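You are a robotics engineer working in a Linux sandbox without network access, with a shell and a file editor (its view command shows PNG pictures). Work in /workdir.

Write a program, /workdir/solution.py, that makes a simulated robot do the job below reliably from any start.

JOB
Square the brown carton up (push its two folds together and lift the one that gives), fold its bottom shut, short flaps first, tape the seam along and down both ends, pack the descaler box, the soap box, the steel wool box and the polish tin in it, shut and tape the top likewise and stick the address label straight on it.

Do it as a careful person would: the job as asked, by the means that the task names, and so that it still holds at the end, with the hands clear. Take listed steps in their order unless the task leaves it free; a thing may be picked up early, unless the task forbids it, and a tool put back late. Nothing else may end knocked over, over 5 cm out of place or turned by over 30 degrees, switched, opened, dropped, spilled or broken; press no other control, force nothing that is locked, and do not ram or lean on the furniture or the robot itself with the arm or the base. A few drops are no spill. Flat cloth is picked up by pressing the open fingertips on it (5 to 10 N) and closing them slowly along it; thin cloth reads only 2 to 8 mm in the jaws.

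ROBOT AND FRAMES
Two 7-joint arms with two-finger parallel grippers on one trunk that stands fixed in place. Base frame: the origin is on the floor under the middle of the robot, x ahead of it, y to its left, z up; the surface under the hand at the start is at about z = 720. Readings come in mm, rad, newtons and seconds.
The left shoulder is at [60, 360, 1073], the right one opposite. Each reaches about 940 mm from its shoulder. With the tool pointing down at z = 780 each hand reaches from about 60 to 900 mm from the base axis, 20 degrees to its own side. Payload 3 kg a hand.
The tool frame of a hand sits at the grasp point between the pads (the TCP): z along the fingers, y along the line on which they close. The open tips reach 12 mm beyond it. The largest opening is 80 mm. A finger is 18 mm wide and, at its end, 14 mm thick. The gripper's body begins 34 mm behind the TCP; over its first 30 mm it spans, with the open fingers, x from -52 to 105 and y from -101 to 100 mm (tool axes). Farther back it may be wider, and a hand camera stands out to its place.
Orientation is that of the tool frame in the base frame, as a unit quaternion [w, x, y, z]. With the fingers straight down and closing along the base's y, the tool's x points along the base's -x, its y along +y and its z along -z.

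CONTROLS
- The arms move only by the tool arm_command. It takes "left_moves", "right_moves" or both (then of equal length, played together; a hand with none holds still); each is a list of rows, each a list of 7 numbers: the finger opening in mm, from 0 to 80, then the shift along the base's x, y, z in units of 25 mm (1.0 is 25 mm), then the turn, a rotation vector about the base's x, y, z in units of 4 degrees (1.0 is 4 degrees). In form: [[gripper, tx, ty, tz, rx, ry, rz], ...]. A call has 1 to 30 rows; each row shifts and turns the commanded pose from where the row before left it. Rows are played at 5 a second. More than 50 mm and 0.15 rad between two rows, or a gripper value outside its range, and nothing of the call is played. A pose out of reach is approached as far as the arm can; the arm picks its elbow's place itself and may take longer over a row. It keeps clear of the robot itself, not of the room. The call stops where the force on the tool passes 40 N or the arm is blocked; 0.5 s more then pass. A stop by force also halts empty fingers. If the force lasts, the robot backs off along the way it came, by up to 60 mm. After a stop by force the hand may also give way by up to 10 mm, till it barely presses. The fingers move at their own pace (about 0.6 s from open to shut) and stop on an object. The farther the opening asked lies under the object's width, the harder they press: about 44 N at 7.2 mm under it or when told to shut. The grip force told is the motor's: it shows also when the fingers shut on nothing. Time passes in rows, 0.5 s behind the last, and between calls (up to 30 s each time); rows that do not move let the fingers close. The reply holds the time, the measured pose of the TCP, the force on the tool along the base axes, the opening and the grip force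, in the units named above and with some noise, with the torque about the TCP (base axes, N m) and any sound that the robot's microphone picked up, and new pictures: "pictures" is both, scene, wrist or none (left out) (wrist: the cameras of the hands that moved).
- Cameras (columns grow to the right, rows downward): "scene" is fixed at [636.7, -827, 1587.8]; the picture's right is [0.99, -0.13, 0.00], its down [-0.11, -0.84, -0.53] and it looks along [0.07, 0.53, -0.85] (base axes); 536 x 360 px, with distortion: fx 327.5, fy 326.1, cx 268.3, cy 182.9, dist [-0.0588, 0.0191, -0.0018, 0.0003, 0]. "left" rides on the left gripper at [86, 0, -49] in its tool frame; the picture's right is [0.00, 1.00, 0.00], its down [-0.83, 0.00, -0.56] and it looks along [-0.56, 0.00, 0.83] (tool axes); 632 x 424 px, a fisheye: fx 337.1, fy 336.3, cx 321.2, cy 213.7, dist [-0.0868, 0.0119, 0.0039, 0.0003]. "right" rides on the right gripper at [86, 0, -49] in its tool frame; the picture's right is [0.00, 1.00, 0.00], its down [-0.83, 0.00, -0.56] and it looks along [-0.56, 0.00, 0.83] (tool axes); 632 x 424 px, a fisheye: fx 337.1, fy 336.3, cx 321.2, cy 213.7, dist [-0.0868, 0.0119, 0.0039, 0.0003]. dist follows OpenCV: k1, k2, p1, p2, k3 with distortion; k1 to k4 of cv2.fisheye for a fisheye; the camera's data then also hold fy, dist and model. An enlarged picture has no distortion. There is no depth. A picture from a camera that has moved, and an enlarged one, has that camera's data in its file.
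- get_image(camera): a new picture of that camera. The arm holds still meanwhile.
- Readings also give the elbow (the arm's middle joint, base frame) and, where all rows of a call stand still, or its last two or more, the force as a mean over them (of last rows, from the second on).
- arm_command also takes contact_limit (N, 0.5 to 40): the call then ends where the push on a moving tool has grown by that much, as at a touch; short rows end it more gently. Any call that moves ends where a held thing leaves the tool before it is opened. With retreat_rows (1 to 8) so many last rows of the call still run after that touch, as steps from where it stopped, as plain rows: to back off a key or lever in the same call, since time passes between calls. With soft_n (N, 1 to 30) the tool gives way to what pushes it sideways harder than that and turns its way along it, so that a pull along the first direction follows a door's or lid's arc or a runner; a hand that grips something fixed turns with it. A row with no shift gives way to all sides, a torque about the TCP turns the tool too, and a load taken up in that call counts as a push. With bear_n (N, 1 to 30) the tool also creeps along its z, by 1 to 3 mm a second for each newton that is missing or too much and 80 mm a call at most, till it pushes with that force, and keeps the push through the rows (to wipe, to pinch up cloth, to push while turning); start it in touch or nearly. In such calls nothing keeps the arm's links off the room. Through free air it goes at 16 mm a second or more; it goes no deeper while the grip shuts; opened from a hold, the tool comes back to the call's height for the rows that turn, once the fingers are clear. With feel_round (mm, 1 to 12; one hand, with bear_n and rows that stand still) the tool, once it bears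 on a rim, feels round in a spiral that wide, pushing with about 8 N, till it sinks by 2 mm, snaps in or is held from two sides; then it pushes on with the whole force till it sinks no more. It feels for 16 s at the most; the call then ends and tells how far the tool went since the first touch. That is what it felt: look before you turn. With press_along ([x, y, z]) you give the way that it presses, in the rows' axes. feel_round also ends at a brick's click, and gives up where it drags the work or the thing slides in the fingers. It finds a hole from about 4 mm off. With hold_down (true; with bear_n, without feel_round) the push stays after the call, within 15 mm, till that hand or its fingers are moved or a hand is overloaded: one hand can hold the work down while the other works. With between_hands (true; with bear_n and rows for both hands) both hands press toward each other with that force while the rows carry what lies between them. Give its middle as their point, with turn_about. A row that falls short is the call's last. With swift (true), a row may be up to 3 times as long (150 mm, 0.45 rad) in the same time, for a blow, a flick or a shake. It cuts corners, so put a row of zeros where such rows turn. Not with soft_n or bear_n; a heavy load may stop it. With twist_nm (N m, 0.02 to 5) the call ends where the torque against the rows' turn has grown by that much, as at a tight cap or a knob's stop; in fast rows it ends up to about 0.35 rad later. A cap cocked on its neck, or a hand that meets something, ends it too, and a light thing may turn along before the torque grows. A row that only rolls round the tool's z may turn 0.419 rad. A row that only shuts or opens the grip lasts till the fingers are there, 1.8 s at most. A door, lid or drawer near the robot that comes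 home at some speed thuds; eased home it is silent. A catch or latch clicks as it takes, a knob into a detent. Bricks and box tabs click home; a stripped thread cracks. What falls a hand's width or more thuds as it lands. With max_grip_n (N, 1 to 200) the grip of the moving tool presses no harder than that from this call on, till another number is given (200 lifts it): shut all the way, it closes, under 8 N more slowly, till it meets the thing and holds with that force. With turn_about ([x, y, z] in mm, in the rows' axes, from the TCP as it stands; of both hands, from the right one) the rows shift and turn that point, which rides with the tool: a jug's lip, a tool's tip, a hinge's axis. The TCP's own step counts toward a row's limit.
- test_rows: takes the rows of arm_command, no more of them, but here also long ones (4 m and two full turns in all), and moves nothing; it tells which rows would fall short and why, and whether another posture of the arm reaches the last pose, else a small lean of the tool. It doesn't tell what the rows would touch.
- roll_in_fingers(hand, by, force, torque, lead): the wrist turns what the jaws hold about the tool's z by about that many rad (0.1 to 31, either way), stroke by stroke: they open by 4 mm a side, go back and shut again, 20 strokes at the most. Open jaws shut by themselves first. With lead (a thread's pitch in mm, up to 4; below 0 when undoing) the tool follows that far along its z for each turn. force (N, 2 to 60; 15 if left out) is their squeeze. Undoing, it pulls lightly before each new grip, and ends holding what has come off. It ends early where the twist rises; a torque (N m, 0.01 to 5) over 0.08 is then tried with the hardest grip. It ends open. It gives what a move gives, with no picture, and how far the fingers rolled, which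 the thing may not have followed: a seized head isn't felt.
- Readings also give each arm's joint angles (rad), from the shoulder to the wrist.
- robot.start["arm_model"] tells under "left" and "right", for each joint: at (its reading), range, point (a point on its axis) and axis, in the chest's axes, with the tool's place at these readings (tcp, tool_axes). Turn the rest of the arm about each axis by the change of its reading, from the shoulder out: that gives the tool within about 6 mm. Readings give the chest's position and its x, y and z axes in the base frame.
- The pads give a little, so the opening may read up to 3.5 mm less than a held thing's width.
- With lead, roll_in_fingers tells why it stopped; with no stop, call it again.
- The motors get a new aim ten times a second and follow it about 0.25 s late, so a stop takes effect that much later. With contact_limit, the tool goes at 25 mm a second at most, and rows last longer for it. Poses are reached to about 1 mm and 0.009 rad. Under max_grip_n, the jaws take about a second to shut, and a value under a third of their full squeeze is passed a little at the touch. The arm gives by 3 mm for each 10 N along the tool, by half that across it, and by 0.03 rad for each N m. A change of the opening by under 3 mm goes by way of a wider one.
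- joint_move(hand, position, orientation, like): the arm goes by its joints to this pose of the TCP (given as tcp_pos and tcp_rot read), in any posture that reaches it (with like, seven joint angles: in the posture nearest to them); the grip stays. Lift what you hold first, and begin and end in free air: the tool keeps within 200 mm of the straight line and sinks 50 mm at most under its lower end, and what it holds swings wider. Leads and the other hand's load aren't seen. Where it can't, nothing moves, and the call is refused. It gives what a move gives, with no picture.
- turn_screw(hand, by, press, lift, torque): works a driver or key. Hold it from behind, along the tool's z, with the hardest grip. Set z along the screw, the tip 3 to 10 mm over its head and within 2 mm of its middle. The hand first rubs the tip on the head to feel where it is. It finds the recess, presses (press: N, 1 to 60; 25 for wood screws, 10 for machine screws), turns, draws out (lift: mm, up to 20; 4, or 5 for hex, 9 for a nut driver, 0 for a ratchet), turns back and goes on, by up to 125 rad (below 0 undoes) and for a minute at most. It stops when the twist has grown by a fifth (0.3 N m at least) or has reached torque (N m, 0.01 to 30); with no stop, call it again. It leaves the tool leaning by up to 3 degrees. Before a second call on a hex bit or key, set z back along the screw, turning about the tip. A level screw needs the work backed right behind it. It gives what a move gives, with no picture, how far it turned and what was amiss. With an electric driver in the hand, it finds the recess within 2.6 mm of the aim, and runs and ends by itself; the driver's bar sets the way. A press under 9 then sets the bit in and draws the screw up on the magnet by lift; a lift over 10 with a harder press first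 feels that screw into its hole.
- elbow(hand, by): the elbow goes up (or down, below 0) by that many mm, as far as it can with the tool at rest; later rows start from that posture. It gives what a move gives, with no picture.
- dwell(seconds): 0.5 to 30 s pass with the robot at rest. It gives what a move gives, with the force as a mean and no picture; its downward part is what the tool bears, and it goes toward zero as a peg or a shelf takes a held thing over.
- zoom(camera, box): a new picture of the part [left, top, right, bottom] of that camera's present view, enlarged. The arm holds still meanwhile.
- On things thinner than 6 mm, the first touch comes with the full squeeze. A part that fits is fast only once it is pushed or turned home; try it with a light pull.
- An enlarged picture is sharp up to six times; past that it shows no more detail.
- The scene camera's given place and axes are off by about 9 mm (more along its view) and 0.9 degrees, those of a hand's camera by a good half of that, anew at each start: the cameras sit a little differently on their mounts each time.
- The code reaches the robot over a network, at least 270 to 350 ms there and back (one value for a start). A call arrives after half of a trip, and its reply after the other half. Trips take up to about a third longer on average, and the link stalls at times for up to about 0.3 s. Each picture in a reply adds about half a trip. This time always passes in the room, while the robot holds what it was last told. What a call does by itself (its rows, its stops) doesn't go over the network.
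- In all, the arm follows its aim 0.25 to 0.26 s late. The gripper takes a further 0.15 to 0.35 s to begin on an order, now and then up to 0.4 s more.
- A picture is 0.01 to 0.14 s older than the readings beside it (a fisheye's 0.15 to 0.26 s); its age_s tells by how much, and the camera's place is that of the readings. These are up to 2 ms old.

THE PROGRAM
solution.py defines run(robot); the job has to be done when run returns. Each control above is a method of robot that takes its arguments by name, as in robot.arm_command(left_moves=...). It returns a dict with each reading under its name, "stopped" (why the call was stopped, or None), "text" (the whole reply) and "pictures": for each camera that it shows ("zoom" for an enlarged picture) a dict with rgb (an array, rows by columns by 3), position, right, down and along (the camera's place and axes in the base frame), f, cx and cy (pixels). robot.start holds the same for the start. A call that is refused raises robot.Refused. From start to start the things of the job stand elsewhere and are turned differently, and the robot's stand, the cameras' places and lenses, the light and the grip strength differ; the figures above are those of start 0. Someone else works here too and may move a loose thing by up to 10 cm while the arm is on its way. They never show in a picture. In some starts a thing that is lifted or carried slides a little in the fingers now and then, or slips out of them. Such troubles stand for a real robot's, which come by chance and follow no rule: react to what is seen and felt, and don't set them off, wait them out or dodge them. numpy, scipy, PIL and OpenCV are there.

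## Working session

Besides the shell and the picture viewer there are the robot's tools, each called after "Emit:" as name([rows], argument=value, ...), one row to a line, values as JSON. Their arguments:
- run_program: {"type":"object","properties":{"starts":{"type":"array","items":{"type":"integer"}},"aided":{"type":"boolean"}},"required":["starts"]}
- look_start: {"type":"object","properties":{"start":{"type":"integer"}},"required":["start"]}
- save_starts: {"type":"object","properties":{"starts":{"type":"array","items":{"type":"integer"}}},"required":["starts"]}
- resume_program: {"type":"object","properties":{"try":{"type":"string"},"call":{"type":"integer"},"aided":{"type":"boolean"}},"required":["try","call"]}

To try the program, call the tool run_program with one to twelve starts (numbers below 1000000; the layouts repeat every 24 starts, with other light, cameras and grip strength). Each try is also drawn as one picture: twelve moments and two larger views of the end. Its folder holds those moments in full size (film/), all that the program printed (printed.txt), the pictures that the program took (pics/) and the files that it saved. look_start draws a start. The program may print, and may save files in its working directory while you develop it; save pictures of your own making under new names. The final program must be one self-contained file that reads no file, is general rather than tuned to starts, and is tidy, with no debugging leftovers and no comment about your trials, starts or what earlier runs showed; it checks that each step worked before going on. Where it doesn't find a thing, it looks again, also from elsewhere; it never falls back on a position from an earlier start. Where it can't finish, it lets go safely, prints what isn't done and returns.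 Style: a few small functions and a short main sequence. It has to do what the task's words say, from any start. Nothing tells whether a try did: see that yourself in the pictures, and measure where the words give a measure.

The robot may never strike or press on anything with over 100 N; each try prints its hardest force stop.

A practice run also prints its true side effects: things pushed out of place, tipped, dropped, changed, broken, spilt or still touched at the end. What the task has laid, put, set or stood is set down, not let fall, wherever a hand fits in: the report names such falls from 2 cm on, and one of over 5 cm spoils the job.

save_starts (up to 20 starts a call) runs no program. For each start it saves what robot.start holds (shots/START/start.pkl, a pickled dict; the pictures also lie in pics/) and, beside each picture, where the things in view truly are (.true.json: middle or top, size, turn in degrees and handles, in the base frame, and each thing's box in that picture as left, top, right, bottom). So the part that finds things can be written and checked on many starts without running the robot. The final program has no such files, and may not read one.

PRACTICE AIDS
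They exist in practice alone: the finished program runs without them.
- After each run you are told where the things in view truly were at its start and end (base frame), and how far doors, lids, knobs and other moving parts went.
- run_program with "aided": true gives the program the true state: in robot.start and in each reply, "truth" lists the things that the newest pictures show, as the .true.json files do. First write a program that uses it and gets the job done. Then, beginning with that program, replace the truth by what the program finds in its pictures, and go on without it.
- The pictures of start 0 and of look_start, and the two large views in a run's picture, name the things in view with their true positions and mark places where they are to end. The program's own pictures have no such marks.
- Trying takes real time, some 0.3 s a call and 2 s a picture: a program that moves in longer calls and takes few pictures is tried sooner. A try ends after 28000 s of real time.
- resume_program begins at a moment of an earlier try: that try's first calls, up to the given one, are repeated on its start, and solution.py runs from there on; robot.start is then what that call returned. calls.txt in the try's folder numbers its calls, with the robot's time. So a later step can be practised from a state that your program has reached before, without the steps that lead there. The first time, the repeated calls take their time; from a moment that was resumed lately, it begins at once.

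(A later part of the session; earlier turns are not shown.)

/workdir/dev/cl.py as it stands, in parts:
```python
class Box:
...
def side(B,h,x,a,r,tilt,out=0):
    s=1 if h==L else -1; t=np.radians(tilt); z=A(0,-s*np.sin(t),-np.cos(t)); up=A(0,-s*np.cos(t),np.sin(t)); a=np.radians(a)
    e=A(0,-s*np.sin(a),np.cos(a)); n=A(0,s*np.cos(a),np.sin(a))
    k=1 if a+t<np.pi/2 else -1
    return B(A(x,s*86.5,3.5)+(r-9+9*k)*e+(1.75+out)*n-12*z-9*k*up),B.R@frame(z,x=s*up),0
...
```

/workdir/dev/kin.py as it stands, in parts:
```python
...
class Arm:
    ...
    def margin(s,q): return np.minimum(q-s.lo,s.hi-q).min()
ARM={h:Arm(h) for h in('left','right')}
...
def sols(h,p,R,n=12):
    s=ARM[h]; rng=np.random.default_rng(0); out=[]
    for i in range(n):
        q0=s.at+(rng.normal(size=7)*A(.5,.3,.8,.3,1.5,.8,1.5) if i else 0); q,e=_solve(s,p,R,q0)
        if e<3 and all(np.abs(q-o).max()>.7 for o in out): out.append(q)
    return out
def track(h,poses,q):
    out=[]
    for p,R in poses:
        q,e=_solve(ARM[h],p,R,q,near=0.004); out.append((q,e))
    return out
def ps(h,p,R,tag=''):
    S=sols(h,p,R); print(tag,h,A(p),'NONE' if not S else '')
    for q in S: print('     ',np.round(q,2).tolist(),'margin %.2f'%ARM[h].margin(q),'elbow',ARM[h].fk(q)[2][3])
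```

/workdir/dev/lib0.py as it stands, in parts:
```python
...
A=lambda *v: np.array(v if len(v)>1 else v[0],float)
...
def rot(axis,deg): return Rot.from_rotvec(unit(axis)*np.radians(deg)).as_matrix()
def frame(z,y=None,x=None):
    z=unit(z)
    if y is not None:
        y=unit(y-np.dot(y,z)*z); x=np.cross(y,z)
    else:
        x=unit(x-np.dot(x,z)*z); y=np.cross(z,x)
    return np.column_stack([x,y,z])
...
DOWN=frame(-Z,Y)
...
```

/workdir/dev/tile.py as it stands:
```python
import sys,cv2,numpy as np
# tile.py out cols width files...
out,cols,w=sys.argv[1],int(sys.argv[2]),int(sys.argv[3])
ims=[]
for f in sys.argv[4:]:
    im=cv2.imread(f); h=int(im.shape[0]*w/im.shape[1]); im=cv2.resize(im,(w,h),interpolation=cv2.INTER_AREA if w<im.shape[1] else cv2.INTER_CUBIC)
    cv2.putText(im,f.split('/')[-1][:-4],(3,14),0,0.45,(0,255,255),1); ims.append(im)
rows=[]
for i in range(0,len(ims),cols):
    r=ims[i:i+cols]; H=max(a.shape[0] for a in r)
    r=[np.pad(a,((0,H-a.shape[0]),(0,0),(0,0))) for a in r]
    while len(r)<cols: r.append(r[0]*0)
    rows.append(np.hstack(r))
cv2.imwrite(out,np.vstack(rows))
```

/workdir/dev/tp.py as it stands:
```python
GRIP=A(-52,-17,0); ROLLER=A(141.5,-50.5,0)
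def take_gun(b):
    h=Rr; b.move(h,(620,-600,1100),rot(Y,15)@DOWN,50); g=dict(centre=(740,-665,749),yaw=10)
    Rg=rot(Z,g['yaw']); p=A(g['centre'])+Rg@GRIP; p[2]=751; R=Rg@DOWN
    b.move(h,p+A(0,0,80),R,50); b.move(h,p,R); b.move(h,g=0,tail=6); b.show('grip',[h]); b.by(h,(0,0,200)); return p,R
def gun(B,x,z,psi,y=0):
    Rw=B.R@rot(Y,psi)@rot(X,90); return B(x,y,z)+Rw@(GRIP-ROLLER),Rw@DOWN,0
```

Emit:
resume_program(try="runs/036_start21", call=151, aided=true)

```text
start 21: the program ran to its end; ended at 321 s after 19 calls; force stops 0; side effects: parcel back bottom is still touched; parcel gun is still touched; picture: runs/039_start21/film.png
truly, at the start (base frame, mm): brown carton middle [710.0, -250.0, 722.0], turned -90.0 degrees; descaler box middle [735.0, 70.0, 751.0], turned 0.0 degrees; brown carton inside top [665.0, -250.0, 808.0], turned -90.0 degrees; soap box middle [625.0, 70.0, 742.0], turned 0.0 degrees; steel wool box middle [735.0, -22.0, 747.0], turned 0.0 degrees; polish tin middle [625.0, -22.0, 741.0], turned -90.0 degrees; address label middle [884.0, 25.0, 795.0], turned -90.0 degrees; brown carton back bottom flap middle [616.0, -420.0, 732.0], turned to 0.0 degrees (shut 90.0, open 0.0); brown carton back wall middle [710.0, -420.0, 732.0], turned to 178.0 degrees (shut 90.0, open 0.0); grey board middle [680.0, 25.0, 723.0], turned -90.0 degrees; brown carton front bottom flap middle [616.0, -250.0, 722.0], turned to 0.0 degrees (shut 90.0, open 0.0); brown carton left bottom flap middle [620.0, -215.0, 729.0], turned to 0.0 degrees (shut 90.0, open 0.0); brown carton left wall middle [710.0, -215.0, 729.0], turned to 2.0 degrees (shut 90.0, open 0.0); brown carton back top flap middle [804.0, -420.0, 732.0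], turned to 0.0 degrees (shut 90.0, open 0.0); orange t-shirt middle [678.0, 315.0, 751.0]; brown carton front top flap middle [804.0, -250.0, 722.0], turned to 0.0 degrees (shut 90.0, open 0.0)
truly, at the end (base frame, mm): brown carton middle [623.0, -409.0, 856.0], turned 2.0 degrees; descaler box middle [735.0, 70.0, 751.0], turned 0.0 degrees; brown carton inside top [620.0, -322.0, 901.0], turned 2.0 degrees; soap box middle [625.0, 70.0, 742.0], turned 0.0 degrees; steel wool box middle [735.0, -22.0, 747.0], turned 0.0 degrees; address label middle [884.0, 25.0, 795.0], turned -90.0 degrees; brown carton back bottom flap middle [624.0, -278.0, 907.0], turned to 90.3 degrees (shut 90.0, open 0.0); brown carton back wall middle [622.0, -235.0, 856.0], turned to 92.2 degrees (shut 90.0, open 0.0); blue tape gun middle [464.0, -334.0, 1051.0], turned 8.0 degrees; brown carton left bottom flap middle [544.0, -326.0, 901.0], turned to 93.4 degrees (shut 90.0, open 0.0); brown carton front bottom flap middle [621.0, -365.0, 907.0], turned to 90.3 degrees (shut 90.0, open 0.0); brown carton right bottom flap middle [701.0, -317.0, 901.0], turned to 92.6 degrees (shut 90.0, open 0.0); brown carton left wall middle [501.0, -326.0, 856.0], turned to 87.8 degrees (shut 90.0, open 0.0); brown carton right wall middle [744.0, -317.0, 856.0], turned to 87.8 degrees (shut 90.0, open 0.0); brown carton left top flap middle [501.0, -326.0, 766.0], turned to 0.0 degrees (shut 90.0, open 0.0); grey board middle [680.0, 25.0, 723.0], turned -90.0 degrees
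truly, parts that move: brown carton back bottom flap turns from 90 (shut) to 0 (open) degrees: 0 at the start, 0 to 90.3 on the way, 90.3 at the end; brown carton back wall turns from 90 (shut) to 0 (open) degrees: 178 at the start, 92.2 to 178 on the way, 92.2 at the end; brown carton front bottom flap turns from 90 (shut) to 0 (open) degrees: 0 at the start, 0 to 90.4 on the way, 90.3 at the end; brown carton left bottom flap turns from 90 (shut) to 0 (open) degrees: 0 at the start, 0 to 93.4 on the way, 93.4 at the end; brown carton left wall turns from 90 (shut) to 0 (open) degrees: 2 at the start, 2 to 87.8 on the way, 87.8 at the end; brown carton back top flap turns from 90 (shut) to 0 (open) degrees: 0 at the start, 0 to 0 on the way, 0 at the end; brown carton front top flap turns from 90 (shut) to 0 (open) degrees: 0 at the start, 0 to 0 on the way, 0 at the end; brown carton right bottom flap turns from 90 (shut) to 0 (open) degrees: 92.6 at the start, 92.6 to 92.6 on the way, 92.6 at the end
start 0 [103.3   2.7  18.1] Fz 8.0 M [0.06, -0.23, 0.04]
gun 14.0 94 [ 0.7  0.9 -5. ] [-92.9 -17.5   1.1]
  TXT 2 ['heard: rip']
68 2 [88.3 -9.1 18. ] Fz 7.9 M [0.11, -0.21, 0.02]
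62 3 [77.8 -9.4 18. ] Fz 8.1 M [0.05, -0.41, -0.01]
  TXT 4 ['heard: rip']
56 4 [66.2 -9.1 17.5] Fz 8.4 M [0.1, -0.59, 0.02]
  TXT 5 ['heard: rip']
50 5 [54.4 -9.7 17.4] Fz 7.7 M [0.1, -0.44, 0.03]
44 6 [44.7 -9.6 17.2] Fz 7.8 M [0.01, -0.82, -0.01]
  TXT 7 ['heard: rip']
38 7 [32.4 -8.8 17. ] Fz 7.5 M [0.02, -0.8, 0.03]
gun 8.0 92 [ 0.6  0.5 -5.7] [-93.  -17.    0.9]
38 9 [16.8 -8.7 16.6] Fz 8.1 M [0.02, -0.64, -0.02]
  TXT 10 ['heard: rip']
38 10 [ 3.2 -9.9 16.9] Fz 7.3 M [-0.02, -0.72, 0.0]
  TXT 11 ['heard: rip']
38 11 [-12.4 -10.6  16.9] Fz 6.3 M [0.03, -0.47, 0.03]
  TXT 12 ['heard: rip']
38 12 [-26.5 -10.3  17.1] Fz 6.0 M [-0.01, -0.3, -0.03]
38 13 [-41.4 -10.1  17.5] Fz 4.5 M [-0.05, -0.13, 0.01]
38 14 [-56.1 -10.1  17.6] Fz 1.3 M [-0.05, 0.14, -0.04]
38 15 [-70.4  -9.8  17.7] Fz 1.2 M [-0.06, 0.31, 0.0]
38 16 [-84.1  -9.3  18.2] Fz 0.7 M [-0.05, 0.32, -0.01]
gun 8.0 93 [ 0.6  1.  -5.7] [-93.  -17.2   1.1]
```

```bash
cd /workdir; python3 dev/tile.py view/a.png 1 620 $(ls runs/039_start21/pics/*zoom.png | tail -1)
```

```text
(no output)
```

View /workdir/view/a.png

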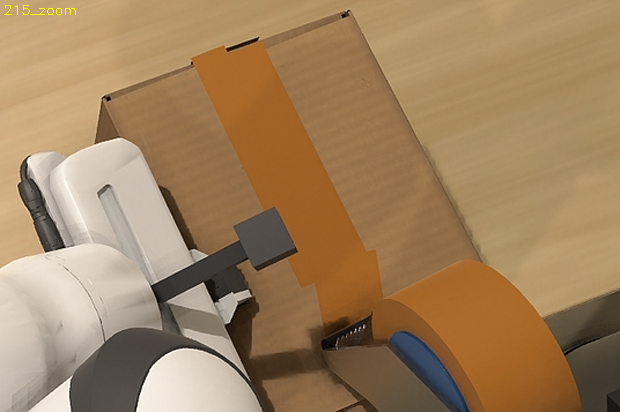

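```bash
cd /workdir
cat > dev/k1.py <<'E'
from kin import *
exec(open('/workdir/dev/cl.py').read()); exec(open('/workdir/dev/tp.py').read())
print(ARM['right'].lo,ARM['right'].hi)
def path(h,P,tag):
    for q in sols(h,*P[0]):
        T=track(h,P,q); print(tag,np.round(q,2).tolist(),'->',np.round(T[-1][0],2).tolist(),'maxerr %.1f minmargin %.2f'%(max(e for _,e in T),min(ARM[h].margin(q) for q,_ in T)))
for x0 in (Z,-Z):
  for sg in (1,):
    P=[(A(516,-409+172*t,742+150*t+90*np.sin(np.pi*t)),rot(X,sg*180*t)@frame(X,x=x0)) for t in np.linspace(0,1,19)]
    path('right',P,'flip %s'%x0)
B=Box((623,-323),0,818)
for pit in (45,55,65):
    R=rot(Y,-pit)@DOWN; print(R[:,2]); ps('right',B(-110,-35,12),R,'hold %d'%pit)
    R=rot(Y,-pit)@rot(Z,180)@DOWN; ps('right',B(-110,-35,12),R,'hold camup %d'%pit)
ps('left',*side(B,L,-15,0,78,50)[:2],'left0'); ps('left',*side(B,L,-15,90,110,50)[:2],'left seam')
ps('right',*gun(B,150,-58,85)[:2],'far'); ps('right',*gun(B,-150,-58,25)[:2],'near')
E
cd dev; python3 k1.py
```

```text
[-2.9 -1.7 -2.9  0.1 -2.9 -0.6 -3.6] [2.9 1.7 2.9 3.  2.9 3.1 2.1]
flip [0. 0. 1.] [1.16, 1.33, -0.64, 2.54, -2.4, 1.54, 0.88] -> [-1.19, 0.98, 1.41, 2.83, -2.86, 1.57, 2.08] maxerr 120.1 minmargin 0.00
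flip [0. 0. 1.] [-1.2, 1.11, 0.55, 2.53, 2.35, 1.48, -0.63] -> [-1.45, 1.54, 1.0, 2.77, 2.57, 1.38, 1.8] maxerr 0.0 minmargin 0.19
flip [0. 0. 1.] [1.62, -1.34, -2.45, 2.49, 2.19, 1.21, -0.82] -> [1.7, -1.53, -2.14, 2.77, 2.57, 1.38, 1.8] maxerr 0.0 minmargin 0.19
flip [-0. -0. -1.] [-0.64, 0.89, 0.25, 2.58, 2.66, 1.76, -3.45] -> [-1.39, 1.44, 1.02, 2.78, 2.62, 1.43, -1.26] maxerr 0.0 minmargin 0.19
flip [-0. -0. -1.] [1.23, -1.72, -2.36, 2.44, 2.03, 0.79, 2.08] -> [0.27, -1.73, -2.86, 3.04, 2.86, 0.19, 2.08] maxerr 668.5 minmargin 0.00
flip [-0. -0. -1.] [-1.91, 1.72, 0.78, 2.44, 2.03, 0.79, 2.08] -> [-2.86, 1.27, -1.34, 3.04, 2.86, -0.28, 2.08] maxerr 372.2 minmargin 0.00
[ 0.7  0.  -0.7]
hold 45 right [ 513. -358.  830.] 
      [-1.71, 1.25, 1.23, 2.68, -2.62, 0.83, 1.47] margin 0.24 elbow [  95.6 -676.4 1145.6]
      [1.65, 1.09, -1.23, 2.65, 2.63, 0.74, -1.63] margin 0.23 elbow [ 115.4  -61.8 1194.2]
hold camup 45 right [ 513. -358.  830.] 
      [-1.63, 1.08, 1.23, 2.65, -2.63, 0.75, -1.5] margin 0.23 elbow [ 119.9 -656.  1197.5]
      [1.57, 0.93, -1.22, 2.63, 2.66, 0.66, 1.34] margin 0.21 elbow [ 137.1  -88.8 1237.9]
[ 0.8  0.  -0.6]
hold 55 right [ 513. -358.  830.] NONE
hold camup 55 right [ 513. -358.  830.] NONE
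[ 0.9  0.  -0.4]
hold 65 right [ 513. -358.  830.] NONE
hold camup 65 right [ 513. -358.  830.] NONE
left0 left [ 608.  -219.8  900.3] 
      [0.96, 0.84, -0.28, 1.44, 1.47, 0.75, 1.29] margin 0.79 elbow [ 244.6  138.3 1226. ]
      [-0.16, 1.62, 1.4, 1.45, -1.22, 0.58, -3.65] margin 0.00 elbow [ 383.8  329.9 1042.7]
left seam left [ 608.  -325.1  837.9] 
      [0.97, 1.27, -0.26, 0.85, 1.36, 0.69, 1.57] margin 0.46 elbow [ 261.8  103.8 1091.5]
far right [ 789.5 -323.   955.7] 
      [-0.29, 1.06, 0.07, 1.11, 1.38, 1.75, 0.87] margin 0.67 elbow [ 364.2 -445.5 1155.5]
      [-0.7, 1.23, 0.82, 1.16, 0.75, 1.44, 1.01] margin 0.50 elbow [ 340.4 -519.3 1124.7]
near right [ 311.8 -323.   872.1] 
      [0.58, 0.82, -1.03, 2.64, 1.23, 2.22, -1.35] margin 0.40 elbow [ 316.4 -275.2 1256.6]
      [1.33, -0.75, -2.16, 2.77, 0.52, 1.16, -0.67] margin 0.26 elbow [  66.  -618.1 1273.1]
      [-0.18, 0.41, -0.39, 2.69, 1.04, 1.74, -1.15] margin 0.35 elbow [ 246.8 -425.4 1332.8]
```

```bash
cd /workdir; ls; ls dev; cat dev/lib0.py
```

```text
dev
pics
runs
shots
solution.py
start0
view
cl.py
e1.py
k1.py
kin.py
lib0.py
mont.py
s12.py
s3.py
s4.py
s5.py
stat.py
tile.py
tp.py
u.py
import numpy as np, cv2, pickle
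from scipy.spatial.transform import Rotation as Rot
np.set_printoptions(precision=1,suppress=True,linewidth=200)
A=lambda *v: np.array(v if len(v)>1 else v[0],float)
def unit(v): v=np.asarray(v,float); return v/np.linalg.norm(v)
def rot(axis,deg): return Rot.from_rotvec(unit(axis)*np.radians(deg)).as_matrix()
def frame(z,y=None,x=None):
    z=unit(z)
    if y is not None:
        y=unit(y-np.dot(y,z)*z); x=np.cross(y,z)
    else:
        x=unit(x-np.dot(x,z)*z); y=np.cross(z,x)
    return np.column_stack([x,y,z])
X,Y,Z=np.eye(3)
DOWN=frame(-Z,Y)
class Bot:
    def __init__(s,robot):
        s.r=robot; s.last=robot.start; s.grip={h:min(80,max(0,robot.start.get(h+'_opening',80))) for h in('left','right')}; s.n=0
        s.st=dict(robot.start); s.aim={h:(s.pos(h),s.R(h)) for h in('left','right')}
    def upd(s,r):
        s.n+=1; s.last=r; s.st.update(r); return r
    def pos(s,h): return A(s.st[h+'_tcp_pos'])
    def R(s,h):
        q=s.st[h+'_tcp_rot']; return Rot.from_quat([q[1],q[2],q[3],q[0]]).as_matrix()
    def F(s,h): return A(s.st[h+'_contact_force'])
    def M(s,h): return A(s.st[h+'_moment'])
    def q(s,h): return A(s.st[h+'_joint angles'])
    def gap(s,h): return s.st[h+'_opening']
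    def follow(s,paths,step=45,astep=0.14,tail=0,rel=False,**kw):
        "paths: hand -> list of (pos,R,grip), equal length"
        rows={h:[] for h in paths}; cur={h:s.aim[h] if rel else (s.pos(h),s.R(h)) for h in paths}
        for i in range(len(next(iter(paths.values())))):
            d={}
            for h,P in paths.items():
                p,R,g=P[i]; p=cur[h][0] if p is None else A(p); R=cur[h][1] if R is None else R
                if g is not None: s.grip[h]=g
                d[h]=(p-cur[h][0],Rot.from_matrix(R@cur[h][1].T).as_rotvec()); cur[h]=(p,R)
            n=max(1,*[int(np.ceil(max(np.linalg.norm(a)/step,np.linalg.norm(b)/astep))) for a,b in d.values()])
            for h,(a,b) in d.items(): rows[h]+=[[float(s.grip[h]),*(a/n/25).tolist(),*(np.degrees(b)/n/4).tolist()]]*n
        for h in rows: rows[h]+=[[float(s.grip[h]),0,0,0,0,0,0]]*tail
        N=len(next(iter(rows.values())))
        for i in range(0,N,30):
            k=dict(kw)
            if i+30<N: k.pop('pictures',None)
            r=s.upd(s.r.arm_command(**{h+'_moves':v[i:i+30] for h,v in rows.items()},**k))
            if r['stopped']: print('  STOP',s.n,'touch' if 'as was asked' in r['stopped'] else r['stopped'][:110]); break
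            ex=[t for t in r['text'].split('\n') if t and not any(t.startswith(k) for k in ('clock','left_','right_','chest')) and 'so far' not in t and 'allow a turn' not in t and 'picture' not in t.lower()]
            if ex: print('  TXT',s.n,ex)
        for h in cur: s.aim[h]=(s.pos(h),s.R(h)) if r['stopped'] or 'bear_n' in kw else cur[h]
        if not r['stopped'] and 'bear_n' not in kw and not rel:
            for h in cur:
                e=np.linalg.norm(cur[h][0]-s.pos(h)); a=np.degrees(Rot.from_matrix(cur[h][1]@s.R(h).T).magnitude())
                if e>6 or a>3: print('  SHORT',s.n,h,round(e),round(a),np.round(s.q(h),2).tolist())
        return r
    def move(s,h,p=None,R=None,g=None,**kw): return s.follow({h:[(p,R,g)]},**kw)
    def by(s,h,d,**kw): return s.move(h,s.aim[h][0]+A(d),rel=True,**kw)
    def jmove(s,h,p,R,**kw):
        q=Rot.from_matrix(R).as_quat()
        r=s.upd(s.r.joint_move(hand=h,position=[float(v) for v in p],orientation=[q[3],q[0],q[1],q[2]],**kw)); s.aim[h]=(A(p),R); return r
    def img(s,c):
        r=s.r.get_image(camera=c); s.upd(r); return r['pictures'][c]
    def zoom(s,c,box):
        r=s.r.zoom(camera=c,box=[int(v) for v in box]); s.upd(r); return r['pictures']['zoom']
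    def show(s,tag='',hands=('left','right'),q=False):
        for h in hands: print(f'[{s.n}] {tag} {h[0]}',s.pos(h),'F',s.F(h),'M',np.round(s.M(h),2).tolist(),'g',s.gap(h),*(['q',np.round(s.q(h),2).tolist()] if q else []))
    def look(s,h,target,d,dist,x=None,go=True):
        "camera looking along d at target from dist; x: rough picture-up direction"
        d=unit(d); up=unit(x-np.dot(x,d)*d); down=-up; right=np.cross(down,d)
        Rc=np.column_stack([right,down,d]); Tc=np.column_stack([[0,1,0],unit([-.8267,0,-.5626]),unit([-.5626,0,.8267])])
        R=Rc@Tc.T; p=A(target)-d*dist-R@A(86,0,-49)
        if go: s.move(h,p,R)
        return p,R
def ray(p,u,v):
    x,y=(u-p['cx'])/p['f'],(v-p['cy'])/p.get('fy',p['f'])
    if p.get('model')=='fisheye':
        rd=np.hypot(x,y); k=p['dist']; t=rd
        for _ in range(20): t=rd/(1+k[0]*t**2+k[1]*t**4+k[2]*t**6+k[3]*t**8)
        sc=np.sin(t)/max(rd,1e-9); d=(x*sc,y*sc,np.cos(t))
    elif p.get('model')=='radial':
        x,y=cv2.undistortPoints(np.array([[[x,y]]],float),np.eye(3),np.array(p['dist'],float))[0,0]; d=(x,y,1)
    else: d=(x,y,1)
    return unit(d[0]*A(p['right'])+d[1]*A(p['down'])+d[2]*A(p['along']))
def onz(p,u,v,z):
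    d=ray(p,u,v); o=A(p['position']); return o+d*(z-o[2])/d[2]
def proj(p,P):
    P=np.asarray(P,float)-A(p['position']); x,y,z=P@A(p['right']),P@A(p['down']),P@A(p['along'])
    if p.get('model')=='fisheye':
        r=np.maximum(np.hypot(x,y),1e-9); t=np.arctan2(r,z); k=p['dist']; sc=t*(1+k[0]*t**2+k[1]*t**4+k[2]*t**6+k[3]*t**8)/r; x,y=x*sc,y*sc
    else:
        x,y=x/z,y/z
        if p.get('model')=='radial':
            k=p['dist']; r2=x*x+y*y; f=1+k[0]*r2+k[1]*r2**2; x,y=x*f+2*k[2]*x*y+k[3]*(r2+2*x*x),y*f+k[2]*(r2+2*y*y)+2*k[3]*x*y
    return np.stack([p['cx']+p['f']*x,p['cy']+p.get('fy',p['f'])*y],-1)
def truth(r): return {t['name']:t for t in r.get('truth',[])}
def brief(r,keys=('carton',)):
    out=[]
    for n,t in truth(r).items():
        if not any(k in n for k in keys) or 'inside' in n: continue
        s=n.replace('brown carton','C').replace(' flap','').replace('bottom','B').replace('top','T')
        out.append(f"{s}={t['now']:.0f}" if 'now' in t else f"{s}@{[int(v) for v in t['centre']]} yaw {t.get('yaw')} tilt {t.get('tilt')}")
    print('   T:','; '.join(out))
def part(b,n):
    t=truth(b.last).get('brown carton '+n if n else 'brown carton'); return None if t is None else t.get('now',t['centre'])
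def wall(b):
    for n in ('left wall','right wall','back wall'):
        a=part(b,n)
        if a is not None: return a if n!='back wall' else round(180-a,1)

L,Rr='left','right'
def C(b,*cams):
    T={}
    for c in cams or ('scene',): b.img(c); T.update(truth(b.last))
    b.last=dict(b.last,truth=list(T.values())); return T
def ang(b,*cams):
    T=C(b,*cams); c=T.get('brown carton'); o={n[13:].replace(' flap','').replace('bottom','B').replace('top','T').replace(' ',''):round(t['now']) for n,t in T.items() if 'now' in t and 'carton' in n and (abs(t['now'])>1 )}
    print('   T',None if c is None else (c['centre'],c['yaw'],c['tilt']),o); return T
```

```bash
cd /workdir; for f in s12 s3 s4 cl tp; do echo "#### $f"; cat dev/$f.py; done
```

```text
#### s12
def slide(b,c,yaw,c1):
    u=rot(Z,yaw)@X; p=c+u*85; p1=c1-Y*85; R=rot(Z,yaw+90)@DOWN
    b.move(Rr,A(*p[:2],790),R,80); b.move(Rr,A(*p[:2],752))
    b.move(Rr,bear_n=8,tail=6); z=b.pos(Rr)[2]
    b.move(Rr,A(*p1[:2],z),DOWN,step=12,astep=.04,bear_n=8); b.by(Rr,(0,0,60))
def push_open(b,c):
    R=frame(-Z,x=Y); a=c+Y*(120+9); B=c-Y*(290+9)
    b.follow({L:[(A(a[0],a[1]+10,860),R,0)],Rr:[(A(B[0],B[1]-15,860),R,0)]})
    b.follow({L:[(A(a[0],a[1]+10,745),R,0)],Rr:[(A(B[0],B[1]-15,745),R,0)]})
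    for h,up in((L,2),(Rr,4.5)):
        b.by(h,(0,0,-20),contact_limit=4); b.show('table',[h]); b.by(h,(0,0,up))
    b.by(L,(0,-20,0)); b.by(Rr,(0,30,0),contact_limit=10)
    for i in range(5):
        f=-b.F(Rr)[1]; b.show('push')
        if f>33.5: break
        d=min((35-f)/1.15,14)/2
        b.follow({L:[(b.aim[L][0]-Y*d,None,0)],Rr:[(b.aim[Rr][0]+Y*d,None,0)]},rel=True,step=2,tail=3)
    p0=b.aim[Rr][0]
    def P(a,ease): a=np.radians(a); return p0+A(0,170*(1-np.cos(a))-ease,170*(np.sin(a)-.035))
    b.follow({Rr:[(P(a,0),None,0) for a in np.arange(2.5,8,.5)]},rel=True,tail=2); b.show('8'); ang(b)
    b.follow({Rr:[(P(a,np.interp(a,(8,12,40),(0,14,20))),None,0) for a in np.r_[9:14,14:49:2]]},rel=True,tail=3); b.show('48'); ang(b)
    b.upd(b.r.dwell(seconds=8))
    b.follow({Rr:[(P(a,np.interp(a,(20,48),(36,20))),None,0) for a in range(46,15,-3)]},rel=True,tail=3); b.show('back'); 
    b.by(Rr,(0,-12,0)); b.follow({h:[(b.aim[h][0]+A(0,5 if h==L else 0,0),None,0),(A(*b.aim[h][0][:2],930),None,0)] for h in(L,Rr)})
def run(robot):
    b=Bot(robot); goal=A(610,-250,722)
    for i in range(3):
        t=C(b)['brown carton']; c=A(t['centre']); print(c,t['yaw'])
        if np.linalg.norm(c-goal)<4 and abs(t['yaw']+90)<2: break
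        slide(b,c,t['yaw'],goal)
    push_open(b,c); T=ang(b)
    print(T.get('brown carton right bottom flap'),T.get('brown carton right wall'))
#### s3
def run(robot):
    b=Bot(robot); h=Rr; b.grip[L]=0
    b.move(L,(560,100,1000),DOWN)
    F=A(475,-398,722.5); r0=50
    def pose(a,F,dx=17):
        e=rot(X,-a)@-Y; return F+r0*e+A(dx,0,0),frame(X,x=e)
    p,R=pose(16.6,F,-18)
    b.jmove(h,p+A(0,0,150),R,like=[-1.41,1.23,0.56,2.58,2.18,1.39,0.55]); b.show('j',[h],1)
    b.move(h,p,R,16,tail=2); b.show('pre',[h],1); T=C(b,h)
    for n in ('right wall','right bottom flap','back wall','front bottom flap'): print(T.get('brown carton '+n))
    b.move(h,*pose(16.6,F),step=12); b.move(h,g=0,tail=3); b.show('pinch',[h]); ang(b)
    sh=lambda a:F+A(0,-np.interp(a,(20,90),(0,50)),0)
    def go(a0,a1): b.follow({h:[(*pose(a,sh(a)),0) for a in np.linspace(a0,a1,int(abs(a1-a0)/5)+2)[1:]]},rel=True,tail=4); b.show(str(a1),[h],1); ang(b)
    seq=[16.6,50,90,120,130]
    for a0,a1 in zip(seq,seq[1:]): go(a0,a1)
#### s4
def run(robot):
    b=Bot(robot); h=Rr; b.grip[L]=0; b.grip[h]=0
    F=A(475,-448,722.5); r0=50
    def pose(a,F,dx=17):
        e=rot(X,-a)@-Y; return F+r0*e+A(dx,0,0),frame(X,x=e)
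    def go(a0,a1): b.follow({h:[(*pose(a,F),0) for a in np.linspace(a0,a1,int(abs(a1-a0)/5)+2)[1:]]},rel=True,tail=4); b.show(str(a1),[h]); ang(b)
    b.aim[h]=pose(130,F)
    go(130,133); b.upd(robot.dwell(seconds=16)); b.show('held',[h]); go(133,89)
    F=F+A(45,-30,0); b.move(h,*pose(89,F),rel=True,step=15)
    b.move(h,g=25,tail=2); b.by(h,(-45,0,0)); T=ang(b)
    t=T['brown carton back bottom flap']; print(t); c=A(t['centre'])
    z=rot(Z,30)@X; R=frame(z,x=np.cross(Z,z)); p0=c+A(-42.5+14,0,0)
    b.by(h,(-15,0,60)); b.jmove(h,p0-60*z,R,like=[-0.6,0.3,0.1,2.7,2.1,1.5,-1.5]); b.move(h,g=40); b.show('j',[h],1)
    b.move(h,p0,R,step=15); b.move(h,g=0,tail=3); b.show('pinch',[h]); ang(b)
    p1=A(640,-320,720+272-14+25)+Y*85
    b.by(h,(10,0,50),tail=3); b.show('up',[h]); ang(b); pa=b.aim[h][0]
    b.follow({h:[(pa+(p1-pa)*t+Z*60*np.sin(np.pi*t),rot(Z,90*t)@rot(Y,90*t)@R,0) for t in np.linspace(0,1,22)[1:]]},tail=3); b.show('over',[h],1); ang(b)
    b.by(h,(0,0,-40),contact_limit=5); b.show('down',[h],1); ang(b)
#### cl
class Box:
    def __init__(s,c,yaw,H): s.c=A(c[0],c[1],H); s.R=rot(Z,yaw)
    def __call__(s,*p): return s.c+s.R@A(*p)
def boxpose(b,H):
    T=ang(b); t=T['brown carton inside']; return Box(t['top'],t['yaw'],H)
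def arc(r,a): a=np.radians(a); return A(r*np.sin(a),r*np.cos(a))
def short1(b,B,s,top=112):
    h=Rr; R=B.R@frame(-Z,x=-Y); P=lambda u,w:B(s*(121.5-u),26.5,w+12)
    b.move(h,P(0,97),R,0); b.by(h,(0,0,-25),contact_limit=4); dz=b.pos(h)[2]-P(0,85)[2]; print('dz',dz)
    def Q(a):
        u,w=arc(85,a) if a<=90 else arc(71,a)+A(14,0)
        return P(u,w+np.interp(a,(0,10,35,90),(dz-3.5,dz-3.5,0,1.75)))
    b.follow({h:[(Q(a),R,0) for a in np.linspace(0,top,top//5)]},tail=2); b.show('p1',[h]); ang(b)
    b.follow({h:[(Q(a),R,0) for a in np.linspace(top,50,8)[1:]]+[(Q(50)+Z*25,R,0)]},rel=True)
def short2(b,B,s,gf=22):
    h=Rr; R=B.R@frame(-Z,x=-Y); P=lambda u,w,g=80:(B(s*(121.5-u+g/2),26.5,w+12),R,g)
    def Q(a):
        u,w=arc(76,a)-A(14,0) if a<=90 else arc(62,a)
        return P(u,w+1.75)
    b.move(h,*P(45,75),tail=2)
    b.follow({h:[Q(a) for a in np.linspace(50,133,12)]},tail=1); b.show('p2',[h]); ang(b)
    b.follow({h:[P(45,-40.5,g) for g in (72,64,56,50)]},tail=2,rel=True)
    S=[P(g-1.75,-40.5,g) for g in np.linspace(46,gf,5)]
    if b.follow({h:S},tail=1,rel=True)['stopped']: b.follow({h:S[-1:]},tail=1)
    b.upd(b.r.dwell(seconds=5)); b.show('sq',[h]); ang(b)
    b.follow({h:[P(g-1.75,-40.5,g) for g in np.linspace(gf+5,47,4)]+[P(45,-40.5,g) for g in (58,69,80)]},tail=1)
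    b.follow({h:[Q(a) for a in np.linspace(133,80,6)]+[P(60,100)]},rel=True)
def side(B,h,x,a,r,tilt,out=0):
    s=1 if h==L else -1; t=np.radians(tilt); z=A(0,-s*np.sin(t),-np.cos(t)); up=A(0,-s*np.cos(t),np.sin(t)); a=np.radians(a)
    e=A(0,-s*np.sin(a),np.cos(a)); n=A(0,s*np.cos(a),np.sin(a))
    k=1 if a+t<np.pi/2 else -1
    return B(A(x,s*86.5,3.5)+(r-9+9*k)*e+(1.75+out)*n-12*z-9*k*up),B.R@frame(z,x=s*up),0
def longs(b,B,xl=-15,xr=15):
    both=lambda a,o=0:{L:side(B,L,xl,a,78,50,o),Rr:side(B,Rr,xr,a,72,45,o)}
    go=lambda S,**k:b.follow({h:[s[h] for s in S] for h in(L,Rr)},**k)
    p,R,_=side(B,Rr,xr,0,72,45,50); b.move(Rr,p+Z*70,R,0); b.move(Rr,p)
    p,R,_=side(B,L,xl,0,78,50,60); b.jmove(L,p+Z*30,R,like=[0.48,0.75,0.32,1.46,1.08,0.57,1.4]); b.show('j',q=1)
    go([both(0,15)]); r=go([both(a) for a in range(0,46,5)],rel=True,tail=2); b.show('45'); ang(b)
    if r['stopped']: return
    go([both(a) for a in range(50,91,5)],rel=True,tail=2); b.show('90',q=1); ang(b)
#### tp
GRIP=A(-52,-17,0); ROLLER=A(141.5,-50.5,0)
def take_gun(b):
    h=Rr; b.move(h,(620,-600,1100),rot(Y,15)@DOWN,50); g=dict(centre=(740,-665,749),yaw=10)
    Rg=rot(Z,g['yaw']); p=A(g['centre'])+Rg@GRIP; p[2]=751; R=Rg@DOWN
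    b.move(h,p+A(0,0,80),R,50); b.move(h,p,R); b.move(h,g=0,tail=6); b.show('grip',[h]); b.by(h,(0,0,200)); return p,R
def gun(B,x,z,psi,y=0):
    Rw=B.R@rot(Y,psi)@rot(X,90); return B(x,y,z)+Rw@(GRIP-ROLLER),Rw@DOWN,0
```

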